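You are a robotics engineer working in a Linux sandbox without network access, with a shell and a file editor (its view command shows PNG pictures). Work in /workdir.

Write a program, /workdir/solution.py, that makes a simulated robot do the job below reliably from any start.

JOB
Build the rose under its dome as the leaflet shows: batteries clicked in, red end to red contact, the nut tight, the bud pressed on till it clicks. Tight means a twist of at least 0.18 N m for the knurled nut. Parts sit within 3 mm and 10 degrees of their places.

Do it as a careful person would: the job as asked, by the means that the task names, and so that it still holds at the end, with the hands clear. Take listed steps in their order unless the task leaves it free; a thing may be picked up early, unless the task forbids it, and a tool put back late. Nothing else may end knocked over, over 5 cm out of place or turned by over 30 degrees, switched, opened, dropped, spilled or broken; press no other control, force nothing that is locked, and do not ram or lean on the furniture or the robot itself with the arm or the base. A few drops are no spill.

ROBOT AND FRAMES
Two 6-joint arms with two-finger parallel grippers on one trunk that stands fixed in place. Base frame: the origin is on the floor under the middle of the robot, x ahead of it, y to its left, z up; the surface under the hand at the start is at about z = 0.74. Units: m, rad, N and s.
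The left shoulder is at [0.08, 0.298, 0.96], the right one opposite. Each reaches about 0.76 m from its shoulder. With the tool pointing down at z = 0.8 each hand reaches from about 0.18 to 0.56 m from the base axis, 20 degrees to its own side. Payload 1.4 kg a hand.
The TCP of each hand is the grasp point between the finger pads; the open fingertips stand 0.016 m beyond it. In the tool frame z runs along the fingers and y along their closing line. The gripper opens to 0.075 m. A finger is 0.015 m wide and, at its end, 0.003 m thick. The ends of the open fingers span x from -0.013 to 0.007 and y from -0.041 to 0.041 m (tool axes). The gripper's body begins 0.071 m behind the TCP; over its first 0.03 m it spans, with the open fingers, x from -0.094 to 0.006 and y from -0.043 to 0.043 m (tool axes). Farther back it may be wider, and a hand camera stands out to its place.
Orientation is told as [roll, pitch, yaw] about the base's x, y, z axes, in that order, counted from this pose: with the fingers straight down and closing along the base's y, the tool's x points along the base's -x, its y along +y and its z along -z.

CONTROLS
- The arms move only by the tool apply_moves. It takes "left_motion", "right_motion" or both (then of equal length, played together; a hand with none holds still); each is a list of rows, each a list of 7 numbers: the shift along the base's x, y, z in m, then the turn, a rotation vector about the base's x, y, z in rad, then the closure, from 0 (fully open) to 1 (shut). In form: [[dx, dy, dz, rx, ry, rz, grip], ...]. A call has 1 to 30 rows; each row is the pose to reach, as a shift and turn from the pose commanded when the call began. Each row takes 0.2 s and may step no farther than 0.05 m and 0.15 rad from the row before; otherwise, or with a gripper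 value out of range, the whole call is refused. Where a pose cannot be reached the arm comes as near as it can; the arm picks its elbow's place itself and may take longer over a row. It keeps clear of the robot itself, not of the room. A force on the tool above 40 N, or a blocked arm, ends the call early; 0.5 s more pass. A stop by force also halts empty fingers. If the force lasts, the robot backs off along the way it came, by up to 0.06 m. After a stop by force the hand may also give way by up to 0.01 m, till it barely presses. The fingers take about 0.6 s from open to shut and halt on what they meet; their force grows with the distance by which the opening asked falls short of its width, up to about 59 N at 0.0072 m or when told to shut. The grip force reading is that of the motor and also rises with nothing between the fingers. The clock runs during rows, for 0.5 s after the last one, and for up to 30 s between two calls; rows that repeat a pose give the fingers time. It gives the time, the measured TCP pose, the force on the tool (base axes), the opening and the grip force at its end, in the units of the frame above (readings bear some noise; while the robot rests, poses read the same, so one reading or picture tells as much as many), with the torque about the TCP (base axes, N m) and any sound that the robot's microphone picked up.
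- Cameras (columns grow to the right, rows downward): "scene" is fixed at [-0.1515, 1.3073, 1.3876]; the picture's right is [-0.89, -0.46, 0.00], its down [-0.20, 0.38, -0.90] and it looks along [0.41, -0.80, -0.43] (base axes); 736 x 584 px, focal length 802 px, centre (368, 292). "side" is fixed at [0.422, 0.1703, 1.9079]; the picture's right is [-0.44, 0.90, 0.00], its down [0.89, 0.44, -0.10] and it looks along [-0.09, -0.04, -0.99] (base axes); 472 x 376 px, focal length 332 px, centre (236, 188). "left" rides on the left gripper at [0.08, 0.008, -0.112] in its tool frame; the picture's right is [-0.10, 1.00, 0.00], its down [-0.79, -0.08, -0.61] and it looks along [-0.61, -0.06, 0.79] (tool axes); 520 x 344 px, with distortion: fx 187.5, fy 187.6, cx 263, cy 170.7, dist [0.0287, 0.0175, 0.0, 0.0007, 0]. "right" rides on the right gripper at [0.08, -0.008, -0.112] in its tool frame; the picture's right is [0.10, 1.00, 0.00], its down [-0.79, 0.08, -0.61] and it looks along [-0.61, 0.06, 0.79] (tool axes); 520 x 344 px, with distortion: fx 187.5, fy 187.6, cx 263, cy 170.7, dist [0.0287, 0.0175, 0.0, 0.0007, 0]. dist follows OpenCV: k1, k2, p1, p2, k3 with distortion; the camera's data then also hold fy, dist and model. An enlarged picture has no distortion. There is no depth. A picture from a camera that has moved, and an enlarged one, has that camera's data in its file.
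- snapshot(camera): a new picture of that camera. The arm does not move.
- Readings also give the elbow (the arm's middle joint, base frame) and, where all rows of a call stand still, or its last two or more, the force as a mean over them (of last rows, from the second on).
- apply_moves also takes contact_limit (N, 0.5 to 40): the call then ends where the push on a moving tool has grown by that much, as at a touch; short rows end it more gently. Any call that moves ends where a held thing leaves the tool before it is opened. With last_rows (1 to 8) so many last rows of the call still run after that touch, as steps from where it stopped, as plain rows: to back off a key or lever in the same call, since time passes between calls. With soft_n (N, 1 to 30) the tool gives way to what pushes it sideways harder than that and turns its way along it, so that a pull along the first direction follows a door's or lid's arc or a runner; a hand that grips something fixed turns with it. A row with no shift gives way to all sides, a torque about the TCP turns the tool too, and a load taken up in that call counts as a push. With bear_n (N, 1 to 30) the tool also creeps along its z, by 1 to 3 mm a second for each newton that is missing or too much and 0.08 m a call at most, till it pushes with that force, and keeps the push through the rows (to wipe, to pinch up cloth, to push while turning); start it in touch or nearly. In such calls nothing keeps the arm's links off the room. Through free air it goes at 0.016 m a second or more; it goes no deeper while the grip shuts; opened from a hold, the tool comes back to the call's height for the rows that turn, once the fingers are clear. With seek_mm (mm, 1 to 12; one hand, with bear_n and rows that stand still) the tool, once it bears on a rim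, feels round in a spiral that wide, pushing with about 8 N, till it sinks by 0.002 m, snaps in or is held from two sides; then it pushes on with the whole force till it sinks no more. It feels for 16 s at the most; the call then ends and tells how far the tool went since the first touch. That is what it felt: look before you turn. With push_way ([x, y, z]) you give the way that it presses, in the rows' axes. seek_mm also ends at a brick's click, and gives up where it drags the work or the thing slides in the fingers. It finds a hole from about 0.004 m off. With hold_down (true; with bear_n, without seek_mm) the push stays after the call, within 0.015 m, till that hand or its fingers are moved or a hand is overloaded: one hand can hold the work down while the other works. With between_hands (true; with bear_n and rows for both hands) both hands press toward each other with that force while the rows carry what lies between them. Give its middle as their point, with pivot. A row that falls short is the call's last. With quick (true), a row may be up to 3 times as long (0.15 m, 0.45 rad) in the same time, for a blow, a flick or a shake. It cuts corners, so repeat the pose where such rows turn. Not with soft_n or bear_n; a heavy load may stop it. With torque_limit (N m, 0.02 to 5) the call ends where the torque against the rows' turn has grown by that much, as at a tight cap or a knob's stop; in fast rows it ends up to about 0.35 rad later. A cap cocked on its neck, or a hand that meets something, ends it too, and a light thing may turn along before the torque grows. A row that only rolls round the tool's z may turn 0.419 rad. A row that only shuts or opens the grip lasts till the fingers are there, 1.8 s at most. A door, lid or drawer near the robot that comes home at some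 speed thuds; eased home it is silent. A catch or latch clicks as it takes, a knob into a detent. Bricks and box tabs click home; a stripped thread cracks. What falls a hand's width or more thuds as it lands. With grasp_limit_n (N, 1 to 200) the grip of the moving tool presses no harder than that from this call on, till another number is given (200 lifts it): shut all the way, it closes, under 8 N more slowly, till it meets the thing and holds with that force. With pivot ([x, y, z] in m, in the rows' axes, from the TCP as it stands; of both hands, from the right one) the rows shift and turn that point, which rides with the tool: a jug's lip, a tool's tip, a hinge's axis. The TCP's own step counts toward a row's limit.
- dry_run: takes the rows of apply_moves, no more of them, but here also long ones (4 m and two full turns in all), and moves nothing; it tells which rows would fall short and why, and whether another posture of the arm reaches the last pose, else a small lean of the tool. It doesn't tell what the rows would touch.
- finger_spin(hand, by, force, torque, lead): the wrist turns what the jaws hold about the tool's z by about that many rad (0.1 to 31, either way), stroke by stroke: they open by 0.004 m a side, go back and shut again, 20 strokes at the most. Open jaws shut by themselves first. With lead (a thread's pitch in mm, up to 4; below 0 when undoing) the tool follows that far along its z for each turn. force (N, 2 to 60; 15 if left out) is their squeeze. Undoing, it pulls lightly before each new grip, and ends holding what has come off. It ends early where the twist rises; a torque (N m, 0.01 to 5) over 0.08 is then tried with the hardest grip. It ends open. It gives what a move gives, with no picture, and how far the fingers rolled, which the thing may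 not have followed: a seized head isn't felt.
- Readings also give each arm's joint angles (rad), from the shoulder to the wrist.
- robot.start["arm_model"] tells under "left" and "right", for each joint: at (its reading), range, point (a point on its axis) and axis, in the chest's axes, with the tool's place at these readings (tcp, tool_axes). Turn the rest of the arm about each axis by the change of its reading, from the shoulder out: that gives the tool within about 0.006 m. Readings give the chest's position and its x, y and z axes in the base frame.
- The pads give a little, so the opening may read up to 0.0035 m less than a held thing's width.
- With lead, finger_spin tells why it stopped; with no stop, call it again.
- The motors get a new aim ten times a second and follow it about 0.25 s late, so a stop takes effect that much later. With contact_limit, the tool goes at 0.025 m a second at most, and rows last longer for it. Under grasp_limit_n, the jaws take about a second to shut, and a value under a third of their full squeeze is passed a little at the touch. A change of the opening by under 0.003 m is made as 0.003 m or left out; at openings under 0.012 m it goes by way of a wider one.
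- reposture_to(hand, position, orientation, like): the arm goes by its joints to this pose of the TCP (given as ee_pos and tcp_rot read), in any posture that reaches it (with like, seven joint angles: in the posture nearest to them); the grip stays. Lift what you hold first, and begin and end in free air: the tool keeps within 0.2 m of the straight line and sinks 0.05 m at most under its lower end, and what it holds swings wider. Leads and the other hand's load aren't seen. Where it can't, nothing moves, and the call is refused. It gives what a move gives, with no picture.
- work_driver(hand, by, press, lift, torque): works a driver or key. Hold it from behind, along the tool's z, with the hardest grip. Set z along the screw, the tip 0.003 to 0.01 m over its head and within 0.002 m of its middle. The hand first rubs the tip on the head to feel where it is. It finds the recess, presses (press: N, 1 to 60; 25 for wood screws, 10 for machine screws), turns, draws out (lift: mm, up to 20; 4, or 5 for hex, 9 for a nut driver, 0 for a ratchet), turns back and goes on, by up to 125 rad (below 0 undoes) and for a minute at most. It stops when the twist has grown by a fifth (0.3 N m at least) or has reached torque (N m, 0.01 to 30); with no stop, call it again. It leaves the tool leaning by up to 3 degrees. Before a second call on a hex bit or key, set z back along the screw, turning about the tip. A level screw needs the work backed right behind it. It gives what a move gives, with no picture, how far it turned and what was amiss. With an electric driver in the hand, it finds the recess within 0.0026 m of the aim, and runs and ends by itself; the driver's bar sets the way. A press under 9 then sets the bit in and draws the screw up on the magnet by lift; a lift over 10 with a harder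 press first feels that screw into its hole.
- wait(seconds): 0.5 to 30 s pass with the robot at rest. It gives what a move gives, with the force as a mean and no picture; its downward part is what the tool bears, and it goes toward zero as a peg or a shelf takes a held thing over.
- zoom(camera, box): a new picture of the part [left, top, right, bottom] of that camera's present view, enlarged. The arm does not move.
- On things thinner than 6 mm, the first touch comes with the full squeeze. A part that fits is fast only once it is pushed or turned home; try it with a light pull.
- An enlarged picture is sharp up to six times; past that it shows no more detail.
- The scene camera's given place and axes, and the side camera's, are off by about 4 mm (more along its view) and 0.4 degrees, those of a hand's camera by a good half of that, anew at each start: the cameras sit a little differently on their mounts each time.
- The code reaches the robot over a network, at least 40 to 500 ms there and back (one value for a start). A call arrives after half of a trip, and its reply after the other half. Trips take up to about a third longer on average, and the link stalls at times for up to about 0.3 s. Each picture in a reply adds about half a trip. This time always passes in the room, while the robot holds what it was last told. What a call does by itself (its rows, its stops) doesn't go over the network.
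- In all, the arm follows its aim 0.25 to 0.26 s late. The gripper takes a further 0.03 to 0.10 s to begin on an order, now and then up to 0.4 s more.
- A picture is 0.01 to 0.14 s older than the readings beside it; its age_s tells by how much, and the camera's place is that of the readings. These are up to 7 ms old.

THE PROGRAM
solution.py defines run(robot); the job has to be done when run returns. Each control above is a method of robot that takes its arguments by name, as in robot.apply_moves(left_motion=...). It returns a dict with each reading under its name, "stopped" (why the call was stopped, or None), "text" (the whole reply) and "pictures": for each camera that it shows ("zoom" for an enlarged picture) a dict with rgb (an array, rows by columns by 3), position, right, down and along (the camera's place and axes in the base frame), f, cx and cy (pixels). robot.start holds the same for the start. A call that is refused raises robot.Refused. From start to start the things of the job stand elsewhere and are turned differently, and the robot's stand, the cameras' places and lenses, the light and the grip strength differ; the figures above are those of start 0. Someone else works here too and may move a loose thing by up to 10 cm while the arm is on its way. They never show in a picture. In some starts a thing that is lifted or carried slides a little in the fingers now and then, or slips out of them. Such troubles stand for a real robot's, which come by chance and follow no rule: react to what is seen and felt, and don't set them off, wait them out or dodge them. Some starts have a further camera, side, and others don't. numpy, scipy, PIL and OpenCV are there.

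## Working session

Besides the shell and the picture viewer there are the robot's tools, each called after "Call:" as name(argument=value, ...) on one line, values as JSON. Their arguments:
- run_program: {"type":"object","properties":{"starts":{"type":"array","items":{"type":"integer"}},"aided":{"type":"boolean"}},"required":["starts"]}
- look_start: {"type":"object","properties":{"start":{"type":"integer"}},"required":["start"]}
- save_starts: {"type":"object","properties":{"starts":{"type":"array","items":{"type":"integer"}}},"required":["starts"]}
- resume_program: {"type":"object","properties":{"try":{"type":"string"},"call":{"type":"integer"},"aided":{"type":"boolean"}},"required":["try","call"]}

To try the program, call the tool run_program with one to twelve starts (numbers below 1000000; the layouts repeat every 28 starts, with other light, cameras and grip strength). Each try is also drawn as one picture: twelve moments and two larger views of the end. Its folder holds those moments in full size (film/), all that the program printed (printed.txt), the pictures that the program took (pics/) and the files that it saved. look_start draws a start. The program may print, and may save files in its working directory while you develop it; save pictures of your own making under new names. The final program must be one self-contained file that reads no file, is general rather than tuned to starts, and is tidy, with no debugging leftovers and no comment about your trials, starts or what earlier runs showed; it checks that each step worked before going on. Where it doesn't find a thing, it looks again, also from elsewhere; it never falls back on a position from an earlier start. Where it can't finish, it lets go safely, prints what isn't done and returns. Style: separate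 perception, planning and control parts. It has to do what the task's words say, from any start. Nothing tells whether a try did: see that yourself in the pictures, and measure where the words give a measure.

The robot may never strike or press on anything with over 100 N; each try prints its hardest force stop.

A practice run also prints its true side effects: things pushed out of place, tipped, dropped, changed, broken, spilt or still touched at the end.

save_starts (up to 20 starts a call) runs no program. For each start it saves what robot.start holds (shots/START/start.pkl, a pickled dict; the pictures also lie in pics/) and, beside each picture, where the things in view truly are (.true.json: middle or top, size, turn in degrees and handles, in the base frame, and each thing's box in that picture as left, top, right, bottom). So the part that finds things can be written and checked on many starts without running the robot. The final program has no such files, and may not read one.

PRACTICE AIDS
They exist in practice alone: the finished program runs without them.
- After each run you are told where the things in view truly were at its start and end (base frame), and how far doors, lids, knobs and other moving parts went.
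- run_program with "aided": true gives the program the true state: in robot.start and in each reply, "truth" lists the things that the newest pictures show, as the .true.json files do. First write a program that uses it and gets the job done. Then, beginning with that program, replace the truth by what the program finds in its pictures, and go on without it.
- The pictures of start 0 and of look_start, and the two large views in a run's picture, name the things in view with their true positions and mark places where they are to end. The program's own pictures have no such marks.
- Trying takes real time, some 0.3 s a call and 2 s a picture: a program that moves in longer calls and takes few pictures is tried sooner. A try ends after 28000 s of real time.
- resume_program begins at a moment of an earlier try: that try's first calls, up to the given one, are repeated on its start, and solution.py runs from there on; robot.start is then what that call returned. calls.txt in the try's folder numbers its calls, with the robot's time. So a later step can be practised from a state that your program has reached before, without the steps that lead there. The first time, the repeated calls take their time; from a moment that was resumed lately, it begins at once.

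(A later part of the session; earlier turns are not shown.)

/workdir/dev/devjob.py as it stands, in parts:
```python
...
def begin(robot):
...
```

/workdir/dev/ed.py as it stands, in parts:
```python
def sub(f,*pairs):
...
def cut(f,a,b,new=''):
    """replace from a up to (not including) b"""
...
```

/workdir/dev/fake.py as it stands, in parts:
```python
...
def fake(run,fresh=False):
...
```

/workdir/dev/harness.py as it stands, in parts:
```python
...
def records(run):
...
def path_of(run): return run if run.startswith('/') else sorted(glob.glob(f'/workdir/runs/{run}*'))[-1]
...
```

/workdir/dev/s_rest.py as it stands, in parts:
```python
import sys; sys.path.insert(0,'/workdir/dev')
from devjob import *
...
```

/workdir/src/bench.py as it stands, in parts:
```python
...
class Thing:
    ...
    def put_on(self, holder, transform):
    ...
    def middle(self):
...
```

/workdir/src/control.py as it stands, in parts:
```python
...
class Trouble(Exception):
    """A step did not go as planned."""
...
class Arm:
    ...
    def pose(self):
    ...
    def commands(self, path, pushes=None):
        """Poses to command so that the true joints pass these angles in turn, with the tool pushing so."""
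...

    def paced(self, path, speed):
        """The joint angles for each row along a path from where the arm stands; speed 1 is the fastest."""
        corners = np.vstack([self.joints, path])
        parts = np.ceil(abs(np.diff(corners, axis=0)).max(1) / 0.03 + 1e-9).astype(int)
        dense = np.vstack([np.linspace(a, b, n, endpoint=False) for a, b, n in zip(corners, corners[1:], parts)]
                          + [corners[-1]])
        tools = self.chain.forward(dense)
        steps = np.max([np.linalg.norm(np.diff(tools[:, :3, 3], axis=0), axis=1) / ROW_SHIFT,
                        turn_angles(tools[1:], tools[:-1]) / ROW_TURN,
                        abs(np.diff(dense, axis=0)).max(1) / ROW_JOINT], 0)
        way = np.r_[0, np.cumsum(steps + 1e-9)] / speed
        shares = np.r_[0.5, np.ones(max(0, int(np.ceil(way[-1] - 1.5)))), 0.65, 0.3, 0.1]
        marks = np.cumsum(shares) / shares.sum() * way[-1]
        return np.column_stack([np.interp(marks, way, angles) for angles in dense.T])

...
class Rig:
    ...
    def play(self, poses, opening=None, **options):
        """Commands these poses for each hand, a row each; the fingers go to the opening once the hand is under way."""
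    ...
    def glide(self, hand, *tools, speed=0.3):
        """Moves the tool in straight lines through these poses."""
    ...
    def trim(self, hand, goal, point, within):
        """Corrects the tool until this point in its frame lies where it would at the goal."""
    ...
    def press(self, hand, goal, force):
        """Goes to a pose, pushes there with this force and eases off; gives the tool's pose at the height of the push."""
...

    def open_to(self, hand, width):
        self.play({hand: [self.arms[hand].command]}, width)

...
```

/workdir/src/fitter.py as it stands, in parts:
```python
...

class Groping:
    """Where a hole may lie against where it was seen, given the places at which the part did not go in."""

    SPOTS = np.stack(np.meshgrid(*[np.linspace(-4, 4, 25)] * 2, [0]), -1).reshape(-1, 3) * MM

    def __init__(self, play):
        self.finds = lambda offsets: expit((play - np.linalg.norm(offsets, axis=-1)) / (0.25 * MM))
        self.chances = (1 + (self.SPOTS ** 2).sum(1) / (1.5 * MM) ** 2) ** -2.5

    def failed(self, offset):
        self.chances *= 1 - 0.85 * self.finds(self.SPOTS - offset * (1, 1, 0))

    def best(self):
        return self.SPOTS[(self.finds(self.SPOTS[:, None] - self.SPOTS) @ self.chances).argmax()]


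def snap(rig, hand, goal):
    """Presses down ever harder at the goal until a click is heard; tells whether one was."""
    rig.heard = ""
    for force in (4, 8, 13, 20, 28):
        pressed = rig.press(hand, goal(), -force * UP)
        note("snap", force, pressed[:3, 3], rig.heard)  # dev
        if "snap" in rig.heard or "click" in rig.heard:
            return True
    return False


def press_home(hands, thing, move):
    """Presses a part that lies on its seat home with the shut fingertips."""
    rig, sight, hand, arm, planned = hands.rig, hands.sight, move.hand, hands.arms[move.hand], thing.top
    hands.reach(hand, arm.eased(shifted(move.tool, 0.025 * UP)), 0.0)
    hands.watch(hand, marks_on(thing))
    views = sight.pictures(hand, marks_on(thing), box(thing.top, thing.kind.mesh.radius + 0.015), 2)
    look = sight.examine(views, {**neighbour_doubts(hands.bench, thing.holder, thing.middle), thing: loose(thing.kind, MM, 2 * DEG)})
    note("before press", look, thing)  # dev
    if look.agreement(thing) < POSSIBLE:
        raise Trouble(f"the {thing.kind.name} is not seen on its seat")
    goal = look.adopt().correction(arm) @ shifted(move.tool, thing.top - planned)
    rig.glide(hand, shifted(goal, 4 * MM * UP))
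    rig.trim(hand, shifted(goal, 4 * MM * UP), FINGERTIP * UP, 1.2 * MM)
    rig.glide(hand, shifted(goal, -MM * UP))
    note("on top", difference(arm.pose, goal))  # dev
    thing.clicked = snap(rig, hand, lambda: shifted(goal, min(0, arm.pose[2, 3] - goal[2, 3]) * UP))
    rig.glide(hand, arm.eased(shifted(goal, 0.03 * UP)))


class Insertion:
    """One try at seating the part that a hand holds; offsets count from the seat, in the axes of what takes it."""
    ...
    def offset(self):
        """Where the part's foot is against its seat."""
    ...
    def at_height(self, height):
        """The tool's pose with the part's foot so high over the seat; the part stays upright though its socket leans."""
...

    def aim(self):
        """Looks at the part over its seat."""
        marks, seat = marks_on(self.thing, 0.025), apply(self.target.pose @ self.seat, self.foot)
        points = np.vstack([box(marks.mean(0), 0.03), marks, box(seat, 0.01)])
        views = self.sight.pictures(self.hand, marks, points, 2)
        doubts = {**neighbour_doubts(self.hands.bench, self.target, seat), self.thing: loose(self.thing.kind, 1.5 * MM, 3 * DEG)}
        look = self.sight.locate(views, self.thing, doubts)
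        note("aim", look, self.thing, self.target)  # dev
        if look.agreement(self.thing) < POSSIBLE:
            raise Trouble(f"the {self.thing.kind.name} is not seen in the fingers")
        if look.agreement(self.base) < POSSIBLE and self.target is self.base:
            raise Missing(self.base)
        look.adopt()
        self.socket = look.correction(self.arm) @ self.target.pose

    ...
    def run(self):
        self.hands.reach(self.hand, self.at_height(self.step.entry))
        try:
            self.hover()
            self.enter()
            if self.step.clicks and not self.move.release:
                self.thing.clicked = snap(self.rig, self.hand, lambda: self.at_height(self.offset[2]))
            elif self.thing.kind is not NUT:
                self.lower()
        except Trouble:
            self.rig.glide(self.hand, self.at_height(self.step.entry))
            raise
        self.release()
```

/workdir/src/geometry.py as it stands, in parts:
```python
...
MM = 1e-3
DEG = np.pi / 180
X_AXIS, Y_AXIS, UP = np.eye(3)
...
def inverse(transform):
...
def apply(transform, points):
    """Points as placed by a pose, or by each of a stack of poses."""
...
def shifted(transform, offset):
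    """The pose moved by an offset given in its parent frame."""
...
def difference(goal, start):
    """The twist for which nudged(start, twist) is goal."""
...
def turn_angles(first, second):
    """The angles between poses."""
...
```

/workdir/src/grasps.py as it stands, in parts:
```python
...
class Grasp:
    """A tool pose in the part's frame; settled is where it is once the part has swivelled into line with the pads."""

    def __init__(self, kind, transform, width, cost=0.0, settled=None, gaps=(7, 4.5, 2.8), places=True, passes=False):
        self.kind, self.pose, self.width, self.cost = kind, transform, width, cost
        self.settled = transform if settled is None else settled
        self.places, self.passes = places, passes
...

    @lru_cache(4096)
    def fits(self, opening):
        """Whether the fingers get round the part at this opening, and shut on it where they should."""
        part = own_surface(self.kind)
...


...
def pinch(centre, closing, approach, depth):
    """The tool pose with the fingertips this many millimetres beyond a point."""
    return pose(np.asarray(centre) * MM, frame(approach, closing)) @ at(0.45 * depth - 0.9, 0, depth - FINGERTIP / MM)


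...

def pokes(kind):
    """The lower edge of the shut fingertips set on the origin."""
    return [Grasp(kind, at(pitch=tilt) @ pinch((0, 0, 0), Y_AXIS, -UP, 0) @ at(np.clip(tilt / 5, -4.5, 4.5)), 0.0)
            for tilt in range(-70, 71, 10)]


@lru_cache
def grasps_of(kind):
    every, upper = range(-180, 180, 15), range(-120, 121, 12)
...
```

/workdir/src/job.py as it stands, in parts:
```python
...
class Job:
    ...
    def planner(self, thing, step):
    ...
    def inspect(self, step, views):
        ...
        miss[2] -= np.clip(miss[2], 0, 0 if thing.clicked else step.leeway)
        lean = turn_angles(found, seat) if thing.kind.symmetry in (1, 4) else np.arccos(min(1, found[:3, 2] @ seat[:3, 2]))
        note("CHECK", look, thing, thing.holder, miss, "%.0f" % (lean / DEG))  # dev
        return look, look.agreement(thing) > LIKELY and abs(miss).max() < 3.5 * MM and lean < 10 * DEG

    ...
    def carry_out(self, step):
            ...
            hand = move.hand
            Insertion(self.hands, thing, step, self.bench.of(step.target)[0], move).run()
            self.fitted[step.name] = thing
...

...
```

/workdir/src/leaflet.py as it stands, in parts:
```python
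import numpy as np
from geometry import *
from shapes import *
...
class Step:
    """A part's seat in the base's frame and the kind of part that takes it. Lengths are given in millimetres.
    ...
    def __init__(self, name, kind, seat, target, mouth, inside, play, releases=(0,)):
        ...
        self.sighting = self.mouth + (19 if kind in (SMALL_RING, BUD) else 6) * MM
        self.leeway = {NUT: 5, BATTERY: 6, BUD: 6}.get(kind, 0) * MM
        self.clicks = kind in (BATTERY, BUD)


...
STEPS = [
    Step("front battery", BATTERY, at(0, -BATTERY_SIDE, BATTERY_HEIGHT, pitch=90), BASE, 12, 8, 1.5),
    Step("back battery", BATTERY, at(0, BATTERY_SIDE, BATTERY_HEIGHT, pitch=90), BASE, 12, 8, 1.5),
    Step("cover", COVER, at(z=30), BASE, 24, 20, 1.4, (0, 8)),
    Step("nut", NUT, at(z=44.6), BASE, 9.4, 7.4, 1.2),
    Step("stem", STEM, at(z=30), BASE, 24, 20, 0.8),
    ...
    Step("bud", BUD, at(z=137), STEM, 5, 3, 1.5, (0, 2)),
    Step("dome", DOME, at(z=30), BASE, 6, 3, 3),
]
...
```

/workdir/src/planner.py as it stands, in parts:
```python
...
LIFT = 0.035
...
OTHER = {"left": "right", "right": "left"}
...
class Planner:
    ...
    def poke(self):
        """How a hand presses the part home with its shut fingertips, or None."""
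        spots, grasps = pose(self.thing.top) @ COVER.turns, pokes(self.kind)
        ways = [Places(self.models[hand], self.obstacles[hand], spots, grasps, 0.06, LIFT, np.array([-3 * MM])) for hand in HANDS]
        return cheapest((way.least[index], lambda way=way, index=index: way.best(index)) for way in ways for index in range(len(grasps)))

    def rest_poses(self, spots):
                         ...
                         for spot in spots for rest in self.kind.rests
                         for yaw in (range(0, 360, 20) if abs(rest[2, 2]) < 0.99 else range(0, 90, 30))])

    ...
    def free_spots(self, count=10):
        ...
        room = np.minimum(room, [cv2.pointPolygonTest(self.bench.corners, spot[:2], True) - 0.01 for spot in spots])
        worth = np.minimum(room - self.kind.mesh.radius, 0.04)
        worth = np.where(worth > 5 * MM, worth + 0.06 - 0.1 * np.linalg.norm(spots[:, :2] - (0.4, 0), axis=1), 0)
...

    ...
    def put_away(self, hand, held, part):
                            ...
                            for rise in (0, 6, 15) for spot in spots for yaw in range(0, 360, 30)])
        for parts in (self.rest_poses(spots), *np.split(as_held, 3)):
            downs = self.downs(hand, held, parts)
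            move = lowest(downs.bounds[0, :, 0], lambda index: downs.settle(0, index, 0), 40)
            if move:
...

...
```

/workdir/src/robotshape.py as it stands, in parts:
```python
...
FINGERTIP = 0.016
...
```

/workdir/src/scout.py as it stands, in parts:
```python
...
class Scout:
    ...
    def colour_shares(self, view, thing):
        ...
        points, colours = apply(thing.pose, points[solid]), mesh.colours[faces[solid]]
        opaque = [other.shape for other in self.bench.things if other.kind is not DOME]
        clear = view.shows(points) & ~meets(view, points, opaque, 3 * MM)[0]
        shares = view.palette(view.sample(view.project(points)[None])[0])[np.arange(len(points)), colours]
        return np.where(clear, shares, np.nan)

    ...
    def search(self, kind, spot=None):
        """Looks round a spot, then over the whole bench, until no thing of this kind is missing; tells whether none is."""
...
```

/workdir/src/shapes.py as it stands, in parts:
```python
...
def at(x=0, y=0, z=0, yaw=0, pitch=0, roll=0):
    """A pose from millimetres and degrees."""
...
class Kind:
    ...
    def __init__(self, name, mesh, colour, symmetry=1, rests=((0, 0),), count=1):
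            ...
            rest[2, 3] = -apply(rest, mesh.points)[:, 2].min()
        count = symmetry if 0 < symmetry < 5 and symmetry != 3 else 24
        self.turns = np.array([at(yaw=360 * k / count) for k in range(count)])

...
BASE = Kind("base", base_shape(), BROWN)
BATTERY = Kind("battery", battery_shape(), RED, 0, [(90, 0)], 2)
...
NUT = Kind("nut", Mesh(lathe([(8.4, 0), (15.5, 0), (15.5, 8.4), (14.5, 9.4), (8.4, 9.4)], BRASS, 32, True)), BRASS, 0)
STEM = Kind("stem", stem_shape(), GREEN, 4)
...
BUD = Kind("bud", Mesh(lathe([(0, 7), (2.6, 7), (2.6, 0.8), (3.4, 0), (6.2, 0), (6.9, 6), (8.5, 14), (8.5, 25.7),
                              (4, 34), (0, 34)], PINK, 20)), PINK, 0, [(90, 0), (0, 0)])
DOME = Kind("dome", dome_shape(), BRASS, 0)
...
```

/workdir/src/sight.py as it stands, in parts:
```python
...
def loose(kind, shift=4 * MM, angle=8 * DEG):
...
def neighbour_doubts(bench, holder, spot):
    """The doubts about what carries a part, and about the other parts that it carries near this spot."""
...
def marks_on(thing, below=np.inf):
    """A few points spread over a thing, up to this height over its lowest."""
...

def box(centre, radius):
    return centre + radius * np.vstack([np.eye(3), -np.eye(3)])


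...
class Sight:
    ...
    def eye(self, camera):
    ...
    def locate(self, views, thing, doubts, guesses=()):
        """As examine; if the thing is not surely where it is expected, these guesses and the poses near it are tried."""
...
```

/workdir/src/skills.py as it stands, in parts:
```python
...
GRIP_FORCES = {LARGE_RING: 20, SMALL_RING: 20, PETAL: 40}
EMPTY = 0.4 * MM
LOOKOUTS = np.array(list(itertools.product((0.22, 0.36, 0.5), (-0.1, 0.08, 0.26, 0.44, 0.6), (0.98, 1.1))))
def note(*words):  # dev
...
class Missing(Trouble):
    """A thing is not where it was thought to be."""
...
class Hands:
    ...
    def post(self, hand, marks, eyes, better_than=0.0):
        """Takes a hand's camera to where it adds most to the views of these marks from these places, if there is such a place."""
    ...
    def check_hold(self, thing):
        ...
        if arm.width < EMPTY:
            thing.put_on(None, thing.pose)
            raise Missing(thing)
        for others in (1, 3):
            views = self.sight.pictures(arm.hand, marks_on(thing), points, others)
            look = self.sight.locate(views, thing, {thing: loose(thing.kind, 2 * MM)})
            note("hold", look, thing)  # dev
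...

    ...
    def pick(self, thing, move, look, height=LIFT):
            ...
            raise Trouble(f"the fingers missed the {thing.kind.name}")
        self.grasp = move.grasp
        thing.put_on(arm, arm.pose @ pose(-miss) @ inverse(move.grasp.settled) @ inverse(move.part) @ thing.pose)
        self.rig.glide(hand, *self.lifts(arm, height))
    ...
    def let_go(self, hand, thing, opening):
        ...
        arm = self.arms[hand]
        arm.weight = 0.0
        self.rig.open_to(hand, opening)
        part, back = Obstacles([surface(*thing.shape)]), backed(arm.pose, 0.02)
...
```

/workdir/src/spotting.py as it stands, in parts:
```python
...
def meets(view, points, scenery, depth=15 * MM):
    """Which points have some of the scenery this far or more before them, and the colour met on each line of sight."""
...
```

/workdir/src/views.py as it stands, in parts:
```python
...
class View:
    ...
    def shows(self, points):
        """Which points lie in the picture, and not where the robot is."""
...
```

```bash
cd /workdir; cat > /tmp/e.py <<'EOF'
import sys; sys.path.insert(0,'/workdir/dev')
from ed import *
sub('src/scout.py','''        opaque = [other.shape for other in self.bench.things if other.kind is not DOME]
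        clear = view.shows(points) & ~meets(view, points, opaque, 3 * MM)[0]
''','''        clear = view.shows(points) & ~meets(view, points, [other.shape for other in self.bench.things], 3 * MM)[0]
''')
sub('src/leaflet.py','BATTERY_HEIGHT, pitch=90), BASE, 12, 8, 1.5)','BATTERY_HEIGHT, pitch=90), BASE, 12, 8, 1.5, (0, 6))',
 '{NUT: 5, BATTERY: 6, BUD: 6}','{NUT: 5, BATTERY: 6, BUD: 2}',
 '''        self.clicks = kind''','''        self.tolerance = (2.3 if kind is DOME else 3.5) * MM
        self.clicks = kind''',
 'Step("dome", DOME, at(z=30), BASE, 6, 3, 3),','Step("dome", DOME, at(z=30), BASE, 6, 4.5, 3),')
sub('src/planner.py','''worth = np.minimum(room - self.kind.mesh.radius, 0.04)''','''worth = np.minimum(room - self.kind.footprint, 0.04)''',
'''for yaw in (range(0, 360, 20) if abs(rest[2, 2]) < 0.99 else range(0, 90, 30))])''','''for yaw in (range(0, 360, 20) if abs(rest[2, 2]) < 0.99 else range(0, 90, 30))]).reshape(-1, 4, 4)''',
'''for parts in (self.rest_poses(spots), *np.split(as_held, 3)):''','''for parts in (self.rest_poses(spots), *np.split(as_held, 3)) if spots else ():''',
'''        downs = self.downs(hand, held, parts)
        laid =''','''        if not len(parts):
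            return None
        downs = self.downs(hand, held, parts)
        laid =''')
sub('src/shapes.py','''        count = symmetry if''','''        self.footprint = max(np.linalg.norm(((mesh.points - mesh.middle) @ rest[:2, :3].T), axis=1).max() for rest in self.rests)
        count = symmetry if''')
sub('src/skills.py','''EMPTY = 0.4''','''WEIGHTS = {DOME: 2.3}
EMPTY = 0.4''','''        self.grasp = move.grasp
        thing.put_on(arm, arm.pose @ pose(-miss)''','''        self.grasp, arm.weight = move.grasp, WEIGHTS.get(thing.kind, 0.0)
        thing.put_on(arm, arm.pose @ pose(-miss)''','''        arm.weight = 0.0
        self.rig.open_to''','''        self.rig.unload(hand)
        self.rig.open_to''','''            thing.put_on(None, thing.pose)
            raise Missing(thing)
''','''            thing.put_on(None, thing.pose)
            arm.weight = 0.0
            raise Missing(thing)
''')
sub('src/control.py','''    def open_to(self''','''    def unload(self, hand):
        """Stops making up for the weight of what the hand has set down."""
        arm = self.arms[hand]
        if arm.weight:
            self.play({hand: arm.commands([arm.joints] * 2, [arm.weight / 2 * -UP, arm.weight * -UP])})
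            arm.weight = 0.0

    def open_to(self''')
sub('src/fitter.py','''    def aim(self):
        """Looks at the part over its seat."""
        marks, seat = marks_on(self.thing, 0.025), apply(self.target.pose @ self.seat, self.foot)
        points = np.vstack([box(marks.mean(0), 0.03), marks, box(seat, 0.01)])
        views = self.sight.pictures(self.hand, marks, points, 2)
        doubts = {**neighbour_doubts(self.hands.bench, self.target, seat), self.thing: loose(self.thing.kind, 1.5 * MM, 3 * DEG)}
        look = self.sight.locate(views, self.thing, doubts)
''','''    def pictures(self, seat):
        marks = marks_on(self.thing, 0.025)
        return self.sight.pictures(self.hand, marks, np.vstack([box(marks.mean(0), 0.03), marks, box(seat, 0.01)]), 2)

    def aim(self):
        """Looks at the part over its seat."""
        seat = apply(self.target.pose @ self.seat, self.foot)
        doubts = {**neighbour_doubts(self.hands.bench, self.target, seat), self.thing: loose(self.thing.kind, 1.5 * MM, 3 * DEG)}
        look = self.sight.locate(self.pictures(seat), self.thing, doubts, swung(self.thing))
''','if self.step.clicks and not self.move.release:','if self.step.clicks and self.move.release < 3 * MM:',
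'(4, 8, 13, 20, 28)','(13, 20, 28)')
open('/workdir/src/fitter.py','a').write('''

class Covering(Insertion):
    """The dome hangs far below the fingers, must pass the rose, and is not centred by its groove."""

    def pictures(self, seat):
        marks = marks_on(self.thing)
        return self.sight.pictures(self.hand, marks, np.vstack([marks, box(seat, 0.08)[[0, 1, 3, 4]]]), 3)

    def hover(self):
        self.hands.post(OTHER[self.hand], marks_on(self.base) + 0.06 * UP, [self.sight.eye("scene")])
        for height in (self.step.entry, 0.09, 0.02):
            self.rig.glide(self.hand, self.at_height(height), speed=0.2)
            self.aim()
            note("hover", self.offset)  # dev
            self.rig.trim(self.hand, self.at_height(height), self.tip, 2.5 * MM)

    def enter(self):
        """Lets the dome down, and up again, until it stands in the middle."""
        for attempt in range(10):
            self.rig.glide(self.hand, self.at_height(self.step.mouth - 3 * MM), speed=0.08)
            note("lowered", self.aside, self.offset)  # dev
            if self.offset[2] < self.step.inside:
                self.rig.glide(self.hand, self.at_height(-2 * MM), speed=0.06)
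                note("down", self.offset)  # dev
                if np.linalg.norm(self.offset[:2]) < (1.4 + 0.1 * attempt) * MM:
                    return
            self.aside -= 0.6 * np.clip(self.offset, -4 * MM, 4 * MM) * (1, 1, 0)
            self.rig.glide(self.hand, self.at_height(0.02))
            self.aim()
        raise Trouble("the dome does not go into its groove")

    def lower(self):
        pass
''')
sub('src/sight.py','''def box(centre''','''def swung(thing):
    """Poses in the hand to which a part may have swung between the fingertips."""
    tips = pose((FINGERTIP - 4 * MM) * UP)
    return [tips @ at(pitch=angle) @ inverse(tips) @ thing.local for angle in ((4, -4, 9, -9) if thing.kind is DOME else (12, -12))]


def box(centre''')
sub('src/skills.py','look = self.sight.locate(views, thing, {thing: loose(thing.kind, 2 * MM)})','look = self.sight.locate(views, thing, {thing: loose(thing.kind, 2 * MM)}, swung(thing))')
sub('src/job.py','''            Insertion(self.hands, thing''','''            (Covering if step.kind is DOME else Insertion)(self.hands, thing''',
'''abs(miss).max() < 3.5 * MM and lean < 10 * DEG''','''near and lean < 10 * DEG''',
'''        lean = turn_angles(found''','''        near = np.linalg.norm(miss[:2]) < step.tolerance and abs(miss[2]) < 3.5 * MM
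        lean = turn_angles(found''')
EOF
python3 /tmp/e.py; cat > solution.py <<'EOF'
import sys; sys.path.insert(0,'/workdir/dev')
from devjob import *
def run(robot):
    J=begin(robot)
    J.done|={s.name for s in STEPS if s.kind not in (STEM,BUD,DOME)}
    J.run()
EOF
export OMP_NUM_THREADS=1; rm tmp/lay/J*; cd dev; cat > t.py <<'EOF'
from fake import *
J=fake('012_start8')
J.done|={s.name for s in STEPS if s.kind not in (STEM,BUD,DOME)}
J.run()
EOF
timeout 300 python3 t.py; cut -c1-150 ../tmp/fake/notes.txt | grep -v "aim" | tail -22; sed -n 73,80p ../src/spotting.py
```

```text
The rose stands under its dome.
[12] before pick bud 0.90 d[0.0 0.0 0.0 0deg]
[13] at grasp [-0.1 -0.2 -0. ] elbow 1.46
[15] hold bud 0.90 d[0.0 0.0 0.0 0deg]
[15] seat 0.5 73.0 0.0
[17] hover [-0. -0. 24.]
[19] lowered [0. 0. 0.] [-0. -0. 8.] [-0. -0. -1.] 5.0
[21] raw [-0. -0. -0.]
[21] CHECK bud 0.90 d[0.0 0.0 0.0 0deg] stem 0.90 d[0.0 0.0 0.0 0deg] [-0. -0. -0.] 0
[21] ===== bud t=42
[21] PLAN dome right 0.3 31.0
[22] before pick dome 0.90 d[0.0 0.0 0.0 0deg]
[23] at grasp [-0. 0. -0.] elbow 0.97
[25] hold dome 0.90 d[0.0 0.0 0.0 0deg]
[25] seat 0.2 31.0 0.0
[28] hover [ -0. 0.1 157.1]
[29] hover [-0. 0.1 90.1]
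[30] hover [-0. 0.1 20.1]
[31] lowered [0. 0. 0.] [-0. 0.1 3.1]
[32] down [-0. 0.1 -1.9]
[35] raw [-0. -0. 0.]
[35] CHECK dome 0.90 d[0.0 0.0 0.0 0deg] base 0.90 d[0.0 0.0 0.0 0deg] [-0. -0. 0.] 0
[35] ===== dome t=76
def meets(view, points, scenery, depth=15 * MM):
    """Which points have some of the scenery this far or more before them, and the colour met on each line of sight."""
    back = inverse(view.pose)
    local = apply(back, points)
    nearness, colours = first_hits([(mesh, back @ placed) for mesh, placed in scenery], local / local[:, 2:])
    return nearness * (local[:, 2] - depth) > 1, colours
```

Call:
run_program(starts=[13,16,17,18])

```text
start 13: the program ran to its end; ended at 465 s after 418 calls; force stops 0; side effects: none; picture: runs/027_start13/film.png
truly, at the start (base frame, m): dome base middle [0.476, -0.084, 0.767], turned -90.0 degrees; battery cover middle [0.347, -0.423, 0.747], turned 16.0 degrees; rose stem middle [0.488, 0.035, 0.799], turned -90.0 degrees; rose leaf middle [0.338, 0.344, 0.745], turned 71.0 degrees; rose leaf middle [0.341, -0.118, 0.745], turned -32.0 degrees; rose leaf middle [0.269, 0.025, 0.745], turned -96.0 degrees; rose calyx middle [0.28, 0.179, 0.75], turned 37.0 degrees; outer petal middle [0.619, 0.083, 0.744], turned -1.0 degrees; outer petal middle [0.763, 0.192, 0.744], turned 131.0 degrees; outer petal middle [0.598, 0.225, 0.744], turned 71.0 degrees; outer petal middle [0.52, 0.314, 0.744], turned 88.0 degrees; large petal ring middle [0.633, 0.166, 0.76], turned -116.0 degrees; small petal ring middle [0.444, 0.147, 0.757], turned 16.0 degrees; clear dome middle [0.558, -0.465, 0.831], turned 141.0 degrees; battery middle [0.591, -0.312, 0.747], turned -85.0 degrees; battery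 middle [0.477, -0.217, 0.747], turned -2.0 degrees
truly, at the end (base frame, m): dome base middle [0.476, -0.084, 0.767], turned -90.0 degrees; battery cover middle [0.347, -0.423, 0.747], turned 16.0 degrees; rose stem middle [0.476, -0.085, 0.826], turned -90.0 degrees; rose leaf middle [0.338, 0.344, 0.745], turned 71.0 degrees; rose leaf middle [0.341, -0.118, 0.745], turned -32.0 degrees; rose leaf middle [0.269, 0.025, 0.745], turned -96.0 degrees; rose calyx middle [0.28, 0.179, 0.75], turned 37.0 degrees; outer petal middle [0.619, 0.083, 0.744], turned -1.0 degrees; outer petal middle [0.763, 0.192, 0.744], turned 131.0 degrees; outer petal middle [0.598, 0.225, 0.744], turned 71.0 degrees; outer petal middle [0.52, 0.314, 0.744], turned 88.0 degrees; large petal ring middle [0.633, 0.166, 0.76], turned -116.0 degrees; small petal ring middle [0.444, 0.147, 0.757], turned 16.0 degrees; clear dome middle [0.597, -0.26, 0.837], turned 152.0 degrees; battery middle [0.596, -0.311, 0.747], turned -85.0 degrees; battery middle [0.477, -0.217, 0.747], turned -2.0 degrees
dome: the dome does not go into its groove
dome: the dome does not go into its groove
dome: the dome does not go into its groove
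Not done: dome

start 16: the program ran to its end; ended at 219 s after 221 calls; force stops 0; side effects: none; picture: runs/027_start16/film.png
truly, at the start (base frame, m): dome base middle [0.495, -0.214, 0.767], turned -93.0 degrees; battery cover middle [0.44, -0.57, 0.747], turned -16.0 degrees; rose stem middle [0.488, -0.065, 0.799], turned -90.0 degrees; rose leaf middle [0.293, 0.212, 0.745], turned 102.0 degrees; rose leaf middle [0.418, 0.224, 0.745], turned 125.0 degrees; rose leaf middle [0.285, 0.034, 0.75], turned 25.0 degrees; rose calyx middle [0.649, 0.135, 0.75], turned -178.0 degrees; outer petal middle [0.595, 0.009, 0.744], turned 74.0 degrees; outer petal middle [0.59, 0.229, 0.744], turned -5.0 degrees; outer petal middle [0.589, -0.142, 0.744], turned 56.0 degrees; outer petal middle [0.391, -0.25, 0.744], turned 124.0 degrees; large petal ring middle [0.51, 0.09, 0.776], turned 109.0 degrees; small petal ring middle [0.518, 0.229, 0.757], turned -165.0 degrees; clear dome middle [0.666, -0.524, 0.831], turned 173.0 degrees; battery middle [0.495, -0.426, 0.747], turned 106.0 degrees; battery middle [0.274, -0.157, 0.747], turned 94.0 degrees
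truly, at the end (base frame, m): dome base middle [0.495, -0.214, 0.767], turned -93.0 degrees; battery cover middle [0.44, -0.57, 0.747], turned -16.0 degrees; rose stem middle [0.499, -0.229, 0.768], turned -127.0 degrees; rose leaf middle [0.293, 0.212, 0.745], turned 102.0 degrees; rose leaf middle [0.418, 0.224, 0.745], turned 125.0 degrees; rose leaf middle [0.285, 0.034, 0.75], turned 25.0 degrees; rose calyx middle [0.649, 0.135, 0.75], turned -178.0 degrees; outer petal middle [0.595, 0.009, 0.744], turned 74.0 degrees; outer petal middle [0.59, 0.229, 0.744], turned -5.0 degrees; outer petal middle [0.589, -0.142, 0.744], turned 56.0 degrees; outer petal middle [0.391, -0.25, 0.744], turned 124.0 degrees; large petal ring middle [0.51, 0.09, 0.776], turned 109.0 degrees; small petal ring middle [0.518, 0.229, 0.757], turned -165.0 degrees; clear dome middle [0.666, -0.524, 0.831], turned 173.0 degrees; battery middle [0.495, -0.426, 0.747], turned 106.0 degrees; battery middle [0.274, -0.157, 0.747], turned 94.0 degrees
bud: stopped in row 8 (right hand): the arm was blocked; the commanded pose is now the measured one
bud: stopped in row 10 (right hand): the arm was blocked; the commanded pose is now the measured one
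bud: it is not in its seat
Not done: stem, bud, dome

start 17: the program ran to its end; ended at 219 s after 201 calls; force stops 0; side effects: none; picture: runs/027_start17/film.png
truly, at the start (base frame, m): dome base middle [0.456, -0.109, 0.767], turned -88.0 degrees; battery cover middle [0.377, -0.409, 0.747], turned -96.0 degrees; rose stem middle [0.475, 0.033, 0.799], turned -91.0 degrees; rose leaf middle [0.416, 0.209, 0.75], turned -131.0 degrees; rose leaf middle [0.288, 0.152, 0.75], turned 13.0 degrees; rose leaf middle [0.315, -0.105, 0.751], turned 155.0 degrees; rose calyx middle [0.271, 0.032, 0.75], turned -128.0 degrees; outer petal middle [0.605, 0.277, 0.744], turned -83.0 degrees; outer petal middle [0.544, 0.307, 0.744], turned 109.0 degrees; outer petal middle [0.366, 0.342, 0.744], turned -22.0 degrees; outer petal middle [0.551, -0.242, 0.744], turned 52.0 degrees; large petal ring middle [0.596, 0.025, 0.76], turned 29.0 degrees; small petal ring middle [0.59, 0.3, 0.757], turned 105.0 degrees; clear dome middle [0.54, -0.445, 0.831], turned 65.0 degrees; battery middle [0.502, -0.233, 0.747], turned -173.0 degrees; battery middle [0.301, -0.035, 0.747], turned -8.0 degrees
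truly, at the end (base frame, m): dome base middle [0.456, -0.109, 0.767], turned -88.0 degrees; battery cover middle [0.377, -0.409, 0.747], turned -96.0 degrees; rose stem middle [0.308, -0.078, 0.745], turned 37.0 degrees; rose leaf middle [0.416, 0.209, 0.75], turned -131.0 degrees; rose leaf middle [0.288, 0.152, 0.75], turned 13.0 degrees; rose leaf middle [0.317, -0.107, 0.751], turned 161.0 degrees; rose calyx middle [0.271, 0.032, 0.75], turned -128.0 degrees; outer petal middle [0.605, 0.277, 0.744], turned -83.0 degrees; outer petal middle [0.544, 0.307, 0.744], turned 109.0 degrees; outer petal middle [0.366, 0.342, 0.744], turned -22.0 degrees; outer petal middle [0.551, -0.242, 0.744], turned 52.0 degrees; large petal ring middle [0.596, 0.025, 0.76], turned 29.0 degrees; small petal ring middle [0.59, 0.3, 0.757], turned 105.0 degrees; clear dome middle [0.54, -0.445, 0.831], turned 65.0 degrees; battery middle [0.502, -0.233, 0.747], turned -173.0 degrees; battery middle [0.301, -0.035, 0.747], turned -8.0 degrees
bud: stopped in row 8 (left hand): the arm was blocked; the commanded pose is now the measured one
bud: stopped in row 8 (left hand): the arm was blocked; the commanded pose is now the measured one
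bud: stopped in row 10 (left hand): the arm was blocked; the commanded pose is now the measured one
Not done: bud, dome

start 18: the program ran to its end; ended at 125 s after 143 calls; force stops 0; side effects: none; picture: runs/027_start18/film.png
truly, at the start (base frame, m): dome base middle [0.481, -0.203, 0.767], turned -168.0 degrees; battery cover middle [0.372, -0.523, 0.747], turned -168.0 degrees; rose stem middle [0.488, -0.065, 0.799], turned -90.0 degrees; rose leaf middle [0.362, -0.027, 0.757], turned -161.0 degrees; rose leaf middle [0.275, -0.064, 0.745], turned -32.0 degrees; rose leaf middle [0.393, 0.213, 0.745], turned -177.0 degrees; rose calyx middle [0.316, -0.246, 0.75], turned 90.0 degrees; outer petal middle [0.606, 0.043, 0.744], turned -150.0 degrees; outer petal middle [0.639, 0.168, 0.744], turned 97.0 degrees; outer petal middle [0.67, -0.152, 0.744], turned 170.0 degrees; outer petal middle [0.44, -0.009, 0.744], turned -69.0 degrees; large petal ring middle [0.666, 0.151, 0.76], turned -2.0 degrees; small petal ring middle [0.662, 0.04, 0.757], turned 116.0 degrees; clear dome middle [0.542, -0.492, 0.831], turned -179.0 degrees; battery middle [0.566, -0.32, 0.747], turned -173.0 degrees; battery middle [0.482, -0.399, 0.747], turned -163.0 degrees
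truly, at the end (base frame, m): dome base middle [0.481, -0.203, 0.767], turned -168.0 degrees; battery cover middle [0.372, -0.523, 0.747], turned -168.0 degrees; rose stem middle [0.481, -0.203, 0.826], turned -78.0 degrees; rose leaf middle [0.362, -0.027, 0.757], turned -161.0 degrees; rose leaf middle [0.275, -0.064, 0.745], turned -32.0 degrees; rose leaf middle [0.393, 0.213, 0.745], turned -177.0 degrees; rose calyx middle [0.316, -0.246, 0.75], turned 90.0 degrees; outer petal middle [0.606, 0.043, 0.744], turned -150.0 degrees; outer petal middle [0.639, 0.168, 0.744], turned 97.0 degrees; outer petal middle [0.67, -0.152, 0.744], turned 170.0 degrees; outer petal middle [0.44, -0.009, 0.744], turned -69.0 degrees; large petal ring middle [0.666, 0.151, 0.76], turned -2.0 degrees; small petal ring middle [0.662, 0.04, 0.757], turned 116.0 degrees; clear dome middle [0.542, -0.492, 0.831], turned -179.0 degrees; battery middle [0.566, -0.32, 0.747], turned -173.0 degrees; battery middle [0.482, -0.399, 0.747], turned -163.0 degrees
bud: no hand can pick up the bud
bud: no hand can pick up the bud
bud: no hand can pick up the bud
Not done: bud, dome
```

```bash
cd /workdir; for s in 13 16 17; do sed -n '/===== stem/,$p' runs/027_start$s/notes.txt | cut -c1-150 | head -$([ $s = 13 ] && echo 48 || echo 24); echo; done; grep -n "blocked" -B3 runs/027_start16/calls.txt | cut -c1-250 | head -12
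```

```text
[126] ===== stem t=135
[127] PLAN bud right 2.4 32.4
[130] before pick bud 0.83 d[-1.2 -0.8 -0.7 1deg] ri/si
[131] at grasp [0.5 0.3 0.6] elbow 1.08
[132] shut 14.5 53.0
[135] hold bud 0.72 d[-1.5 -0.4 3.1 3deg] ri/sc
[135] seat 0.3 58.4 0.0
[140] aim bud 0.81 d[-0.4 0.1 0.5 0deg] stem 0.90 d[0.2 -0.2 0.2 1deg] ri/sc/si
[140] hover [ 0.6 -1.1 22.4]
[143] lowered [0. 0. 0.] [-0.5 -0.2 7.7] [-0. -0.6 0.5] 5.0
[145] snap 13 [467.3 -76.7 910.7]
[147] snap 20 [466. -75.7 908.2] snap
[152] raw [ 0. -0.1 -0.1]
[152] CHECK bud 0.89 d[0.0 -0.1 -0.1 0deg] stem 0.89 d[0.2 -0.1 -0.0 0deg] [ 0. -0.1 -0.1] 0 ri/sc/si
[152] ===== bud t=171
[153] PLAN dome right 0.3 40.8
[156] before pick dome 0.79 d[-1.3 -1.0 -1.2 0deg] ri/si
[157] at grasp [-1.5 0.7 -0.8] elbow 1.36
[158] shut 22.7 52.9
[161] hold dome 0.75 d[1.9 0.4 -0.3 1deg] ri/si
[161] seat 0.2 40.6 0.0
[168] aim dome 0.78 d[-0.5 0.2 1.0 1deg] base 0.75 d[0.0 0.3 0.1 0deg] ri/le/sc/si
[168] hover [ 0. 0.6 160.6]
[173] aim dome 0.76 d[-0.1 0.1 -0.1 0deg] base 0.75 d[0.3 -0.5 0.1 0deg] ri/le/sc/si
[173] hover [-0.2 0.8 92.4]
[178] aim dome 0.77 d[0.5 -0.3 -0.5 0deg] base 0.72 d[-0.4 -0.2 0.0 0deg] ri/le/sc/si
[178] hover [-2.3 3.3 22.6]
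[181] lowered [0. 0. 0.] [-0.2 3.2 6.4]
[186] aim dome 0.77 d[-0.1 0.1 0.2 0deg] base 0.69 d[0.0 0.2 0.0 0deg] ri/le/sc/si
[187] lowered [ 0.1 -1.9 0. ] [-1.3 -0.3 5.7]
[192] aim dome 0.78 d[-0.0 -0.1 -0.3 0deg] base 0.73 d[0.0 -0.3 -0.0 0deg] ri/le/sc/si
[193] lowered [ 0.9 -1.7 0. ] [-1.1 -0.1 6.3]
[198] aim dome 0.77 d[-0.1 0.1 0.4 0deg] base 0.71 d[0.2 0.2 0.0 0deg] ri/le/sc/si
[199] lowered [ 1.6 -1.7 0. ] [0.4 0.9 6.3]
[204] aim dome 0.77 d[0.2 -0.0 -0.2 0deg] base 0.71 d[-0.2 0.1 0.0 0deg] ri/le/sc/si
[205] lowered [ 1.4 -2.3 0. ] [-0.6 -0.9 6.6]
[210] aim dome 0.75 d[-0.8 -0.4 0.4 1deg] base 0.73 d[0.3 -0.4 -0.0 0deg] ri/le/sc/si
[211] lowered [ 1.7 -1.7 0. ] [1.5 1. 6. ]
[216] aim dome 0.77 d[0.6 0.5 -0.1 1deg] base 0.71 d[0.0 0.4 0.0 0deg] ri/le/sc/si
[217] lowered [ 0.8 -2.3 0. ] [-0.1 -0.1 7.1]
[222] aim dome 0.76 d[0.0 -0.2 -0.3 0deg] base 0.72 d[-0.0 -0.1 0.1 0deg] ri/le/sc/si
[223] lowered [ 0.9 -2.2 0. ] [-1.2 -0.4 7.3]
[228] aim dome 0.77 d[-0.0 0.1 0.2 0deg] base 0.72 d[0.1 0.2 0.0 0deg] ri/le/sc/si
[229] lowered [ 1.6 -2. 0. ] [ 1.2 -0. 6.3]
[234] aim dome 0.77 d[0.1 0.0 0.0 0deg] base 0.71 d[0.0 0.2 0.0 0deg] ri/le/sc/si
[235] lowered [ 0.9 -1.9 0. ] [ 0.4 -0.4 6.5]
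[240] aim dome 0.77 d[0.0 0.0 0.0 0deg] base 0.70 d[0.0 -0.2 0.0 0deg] ri/le/sc/si
[241] TROUBLE the dome does not go into its groove

[124] ===== stem t=97
[125] PLAN bud right 2.9 9.4
[128] before pick bud 0.84 d[-0.9 0.2 -1.6 0deg] ri/sc
[130] at grasp [0.3 1.2 0.7] elbow 1.03
[131] shut 15.0 55.2
[134] hold bud 0.77 d[-0.6 -0.3 -1.1 0deg] ri/sc
[134] seat 0.6 85.0 0.0
[139] aim bud 0.78 d[-0.0 0.1 -0.1 1deg] stem 0.90 d[-0.1 -0.2 -0.1 0deg] ri/sc/si
[139] hover [-1.2 1.6 22.3]
[141] lowered [0. 0. 0.] [0.4 0.1 8. ] [ 1. -0. 1.] 5.0
[143] snap 13 [ 481.6 -205.3 902.1]
[145] TROUBLE stopped in row 8 (right hand): the arm was blocked; the commanded pose is now the measured one
[149] hold bud 0.69 d[-0.5 -0.1 0.8 0deg] ri/si
[150] seat 0.6 85.0 0.0
[155] aim bud 0.76 d[0.5 -0.0 -1.0 0deg] stem 0.70 d[0.0 -0.9 -0.0 24deg] ri/sc/si
[155] hover [ 0.5 0.2 21.2]
[159] aim bud 0.77 d[0.1 0.0 -0.1 0deg] stem 0.75 d[1.5 -0.0 -0.0 21deg] ri/sc/si
[159] hover [-0. 0.6 24. ]
[163] aim bud 0.72 d[-0.1 0.0 0.2 0deg] stem 0.64 d[1.4 0.4 0.1 1deg] ri/si/sc
[163] hover [-1.3 0.5 22.9]
[168] lowered [0. 0. 0.] [-1.4 3.7 10.9] [0.7 6.1 9.3] 5.0
[170] pushed [-2. 3.5 -1.6] snap
[172] snap 13 [ 473.2 -211. 882.1]
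[174] snap 20 [ 472.6 -209.1 871.9]

[121] ===== stem t=108
[122] PLAN bud left 1.9 27.9
[125] before pick bud 0.84 d[0.2 -0.4 -0.5 5deg] le/sc
[126] at grasp [-0.6 0.7 1.2] elbow 1.76
[127] shut 15.2 51.1
[130] hold bud 0.78 d[-0.3 0.2 -0.5 1deg] le/sc
[130] seat 0.3 60.2 0.0
[136] aim bud 0.81 d[-0.1 -0.0 0.1 0deg] stem 0.91 d[-0.1 0.1 -0.1 0deg] le/sc/ri
[136] hover [-0.8 -4.2 25. ]
[140] aim bud 0.81 d[0.0 -0.0 -0.0 0deg] stem 0.91 d[-0.3 0.1 -0.2 1deg] le/sc/ri
[140] hover [-0.5 -0. 25.6]
[142] lowered [0. 0. 0.] [ 0.3 -0.3 10.1] [0.2 0. 1.5] 5.0
[144] snap 13 [ 439.7 -105.6 904.3]
[146] TROUBLE stopped in row 8 (left hand): the arm was blocked; the commanded pose is now the measured one
[150] hold bud 0.78 d[0.2 0.0 -0.1 1deg] le/sc
[151] moved small ring 178.4 86.4
[159] refit petal 0.69
[159] refit petal 0.89
[159] refit small ring 0.78
[159] seat 0.4 61.2 0.0
[164] aim bud 0.77 d[-0.1 0.0 0.0 0deg] stem 0.73 d[-0.4 0.3 0.4 1deg] le/sc/ri
[164] hover [ 0. -0.5 21.7]
[169] lowered [0. 0. 0.] [ 3.7 -3.4 7.7] [ 2.6 -6.9 4.7] 5.0
[171] pushed [ -9.7 -4.6 -22.8] snap
```

```bash
cd /workdir; export OMP_NUM_THREADS=1; cd dev; cat > t.py <<'EOF'
from devjob import *
for run,calls in (('027_start13',(144,146)),('027_start16',(142,144)),('027_start17',(143,145))):
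    L=records(path_of(run))
    for n,name,kw,r in L:
        if n in calls:
            h=[k for k in kw if 'motion' in k][0]; R=np.array(kw[h]); hand=h[:-7]
            print(run,n,len(R),'shift %.3f turn %.3f'%(np.linalg.norm(R[-1,:3]),np.linalg.norm(R[-1,3:6])),R[-1,:3],r[hand+'_force'],r['stopped'],r.get('heard'))
            if r['stopped']: print(r['text'][:700])
EOF
python3 t.py
```

```text
027_start13 144 6 shift 0.063 turn 0.226 [-0.0199  0.0005 -0.0596] [-0.7, -1.4, 12.3] None None
027_start13 146 8 shift 0.102 turn 0.340 [-0.0403  0.0016 -0.094 ] [-0.6, -0.2, 18.1] None snap
027_start16 142 6 shift 0.088 turn 0.361 [-0.0388 -0.0163 -0.0776] [0.6, 1.0, 12.6] None None
027_start16 144 8 shift 0.131 turn 0.512 [-0.0654 -0.032  -0.1088] [0.0, -0.4, 1.5] stopped in row 8 (right hand): the arm was blocked; the commanded pose is now the measured one snap
t: 122.4
left_ee_pos: [0.2498, 0.382, 1.1631]
left_tcp_rot: [0.0, -0.806, 0.409]
left_force: [-0.4, -0.1, -0.6]
left_torque: [0.02, -0.03, -0.02]
left_width: 0.0146
left_grip_force: 0.0
left_joint angles: [-0.407, -0.546, 0.0, 1.588, 1.293, 1.574, 0.002]
left_elbow: [-0.048, 0.254, 1.186]
right_ee_pos: [0.4762, -0.2094, 0.9157]
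right_tcp_rot: [0.717, -1.473, -1.037]
right_force: [0.0, -0.4, 1.5]
right_torque: [-0.09, -0.29, -0.02]
right_width: 0.015
right_grip_force: 55.0
right_joint angles: [0.489, 0.361, 0.0, 2.576, -1.26, 2.372, 0.14]
right_elbow: [0.1601, -0.2469, 1.2069]
right joints allow a turn about the tool's z of: [1.571, -2.094]
chest position: [-0.0002, 0.0001, 0.9602]
chest axes
027_start17 143 6 shift 0.091 turn 0.301 [-0.034   0.03   -0.0785] [-0.7, 1.7, 12.1] None None
027_start17 145 8 shift 0.140 turn 0.441 [-0.0557  0.0537 -0.1164] [-0.2, 0.8, 0.5] stopped in row 8 (left hand): the arm was blocked; the commanded pose is now the measured one snap
t: 140.1
left_ee_pos: [0.4342, -0.1217, 0.9207]
left_tcp_rot: [-0.15, -1.086, 0.145]
left_force: [-0.2, 0.8, 0.5]
left_torque: [-0.03, -0.11, 0.07]
left_width: 0.0152
left_grip_force: 50.8
left_joint angles: [1.035, 0.696, 0.0, 1.415, 0.234, 2.421, 0.712]
left_elbow: [0.1571, 0.1369, 1.1629]
right_ee_pos: [0.2285, -0.3716, 1.1462]
right_tcp_rot: [0.011, -0.71, -0.407]
right_force: [-0.6, -0.3, 1.1]
right_torque: [-0.01, 0.0, 0.03]
right_width: 0.013
right_grip_force: 0.1
right_joint angles: [-0.414, -0.569, 0.0, 1.614, 1.386, 1.557, -0.005]
right_elbow: [-0.052, -0.2511, 1.182]
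left joints allow a turn about the tool's z of: [2.793, -1.222]
chest position: [0.0, -0.0002, 0.96]
chest axes: [[
```

```bash
cd /workdir; cat > /tmp/e.py <<'EOF'
import sys; sys.path.insert(0,'/workdir/dev')
from ed import *
cut('src/fitter.py','def snap(','def press_home','''def snap(rig, hand, goal):
    """Presses down at the goal, harder if need be and if the arm is stiff enough; tells whether a click was heard."""
    rig.heard = ""
    for force in SNAP_FORCES:
        if not CLICKS.search(rig.heard) and rig.arms[hand].give(-force * UP) < MOST_GIVE:
            with suppress(Trouble):
                pressed = rig.press(hand, goal(), -force * UP)
                note("snap", force, pressed[:3, 3], rig.heard, rig.arms[hand].give(-force * UP))  # dev
    return bool(CLICKS.search(rig.heard))


''')
sub('src/fitter.py','import numpy as np\n','import re\nfrom contextlib import suppress\nimport numpy as np\n','''-------


class Groping''','''-------
SNAP_FORCES, MOST_GIVE = (16, 21), 0.1
CLICKS = re.compile("snap|click")


class Groping''','''move.tool, 0.025 * UP)), 0.0)''','''move.tool, 0.025 * UP)), move.grasp.width)''',
'''        self.hands.post(OTHER[self.hand], marks_on(self.base) + 0.06 * UP, [self.sight.eye("scene")])
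        for height in (self.step.entry, 0.09, 0.02):
            self.rig.glide(self.hand, self.at_height(height), speed=0.2)
            self.aim()
            note("hover", self.offset)  # dev
            self.rig.trim(self.hand, self.at_height(height), self.tip, 2.5 * MM)
''','''        self.hands.post(OTHER[self.hand], marks_on(self.base) + 0.06 * UP, [self.sight.eye("scene")])
        for height in (self.step.entry, 0.09, 0.02):
            self.rig.glide(self.hand, self.at_height(height), speed=0.2)
            self.aim()
            note("hover", self.offset)  # dev
            self.rig.trim(self.hand, self.at_height(height), self.tip, 3 * MM)
''','''            self.rig.glide(self.hand, self.at_height(self.step.mouth - 3 * MM), speed=0.08)
            note("lowered", self.aside, self.offset)  # dev
            if self.offset[2] < self.step.inside:
                self.rig.glide(self.hand, self.at_height(-2 * MM), speed=0.06)
                note("down", self.offset)  # dev
                if np.linalg.norm(self.offset[:2]) < (1.4 + 0.1 * attempt) * MM:
                    return
''','''            self.rig.glide(self.hand, self.at_height(-4 * MM), speed=0.08)
            note("lowered", self.aside, self.offset)  # dev
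            if self.offset[2] < self.step.inside and np.linalg.norm(self.offset[:2]) < (1.4 + 0.1 * attempt) * MM:
                return
''','''    rig.glide(hand, shifted(goal, 4 * MM * UP))
    rig.trim(hand, shifted(goal, 4 * MM * UP), FINGERTIP * UP, 1.2 * MM)
''','''    rig.glide(hand, shifted(goal, 7 * MM * UP))
    rig.trim(hand, shifted(goal, 7 * MM * UP), FINGERTIP * UP, 1.5 * MM)
''')
sub('src/leaflet.py','BASE, 6, 4.5, 3)','BASE, 6, 3, 3)')
sub('src/skills.py','DOME: 2.3','DOME: 1.8')
sub('src/control.py','''    def paced(self''','''    def give(self, push):
        """How far the command has to lie beyond the tool for it to push so."""
        return np.linalg.norm(difference(self.commands([self.joints], push)[0], self.command)[:3])

    def paced(self''')
cut('src/grasps.py','def pokes(','@lru_cache\ndef grasps_of','''def pokes(kind):
    """The fingertips' lower edges set on a part's top, which is the origin; they stand astride the bud's point."""
    width, depth, most = (13, 4.5, 40) if kind is BUD else (0, 0, 70)
    return [Grasp(kind, at(z=-depth, pitch=tilt) @ pinch((0, 0, 0), Y_AXIS, -UP, 0) @ at(np.clip(tilt / 8, -4, 4)), width * MM)
            for tilt in range(-most, most + 1, 10)]


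''')
sub('src/planner.py','with its shut fingertips','with its fingertips','0.06, LIFT, np.array([-3 * MM]))','0.06, LIFT, np.array([-2 * MM]))')
sub('src/fitter.py','with the shut fingertips','with the fingertips')
EOF
python3 /tmp/e.py; cat > solution.py <<'EOF'
import sys; sys.path.insert(0,'/workdir/dev')
from devjob import *
def run(robot):
    J=begin(robot)
    J.done|={s.name for s in STEPS if s.kind not in (STEM,BUD,DOME)}
    STEPS[15].releases=np.array([.0031])
    J.run()
EOF
export OMP_NUM_THREADS=1; cd dev; cat > t.py <<'EOF'
from fake import *
J=fake('012_start8')
J.done|={s.name for s in STEPS if s.kind not in (STEM,BUD,DOME)}
STEPS[15].releases=np.array([.0031])
J.run()
EOF
timeout 300 python3 t.py; cut -c1-150 ../tmp/fake/notes.txt | grep -v "aim" | tail -5
```

```text
The rose stands under its dome.
[35] hover [-0. 0.1 20.1]
[36] lowered [0. 0. 0.] [-0. 0.1 -3.9]
[39] raw [-0. -0. 0.]
[39] CHECK dome 0.90 d[0.0 0.0 0.0 0deg] base 0.90 d[0.0 0.0 0.0 0deg] [-0. -0. 0.] 0
[39] ===== dome t=84
```

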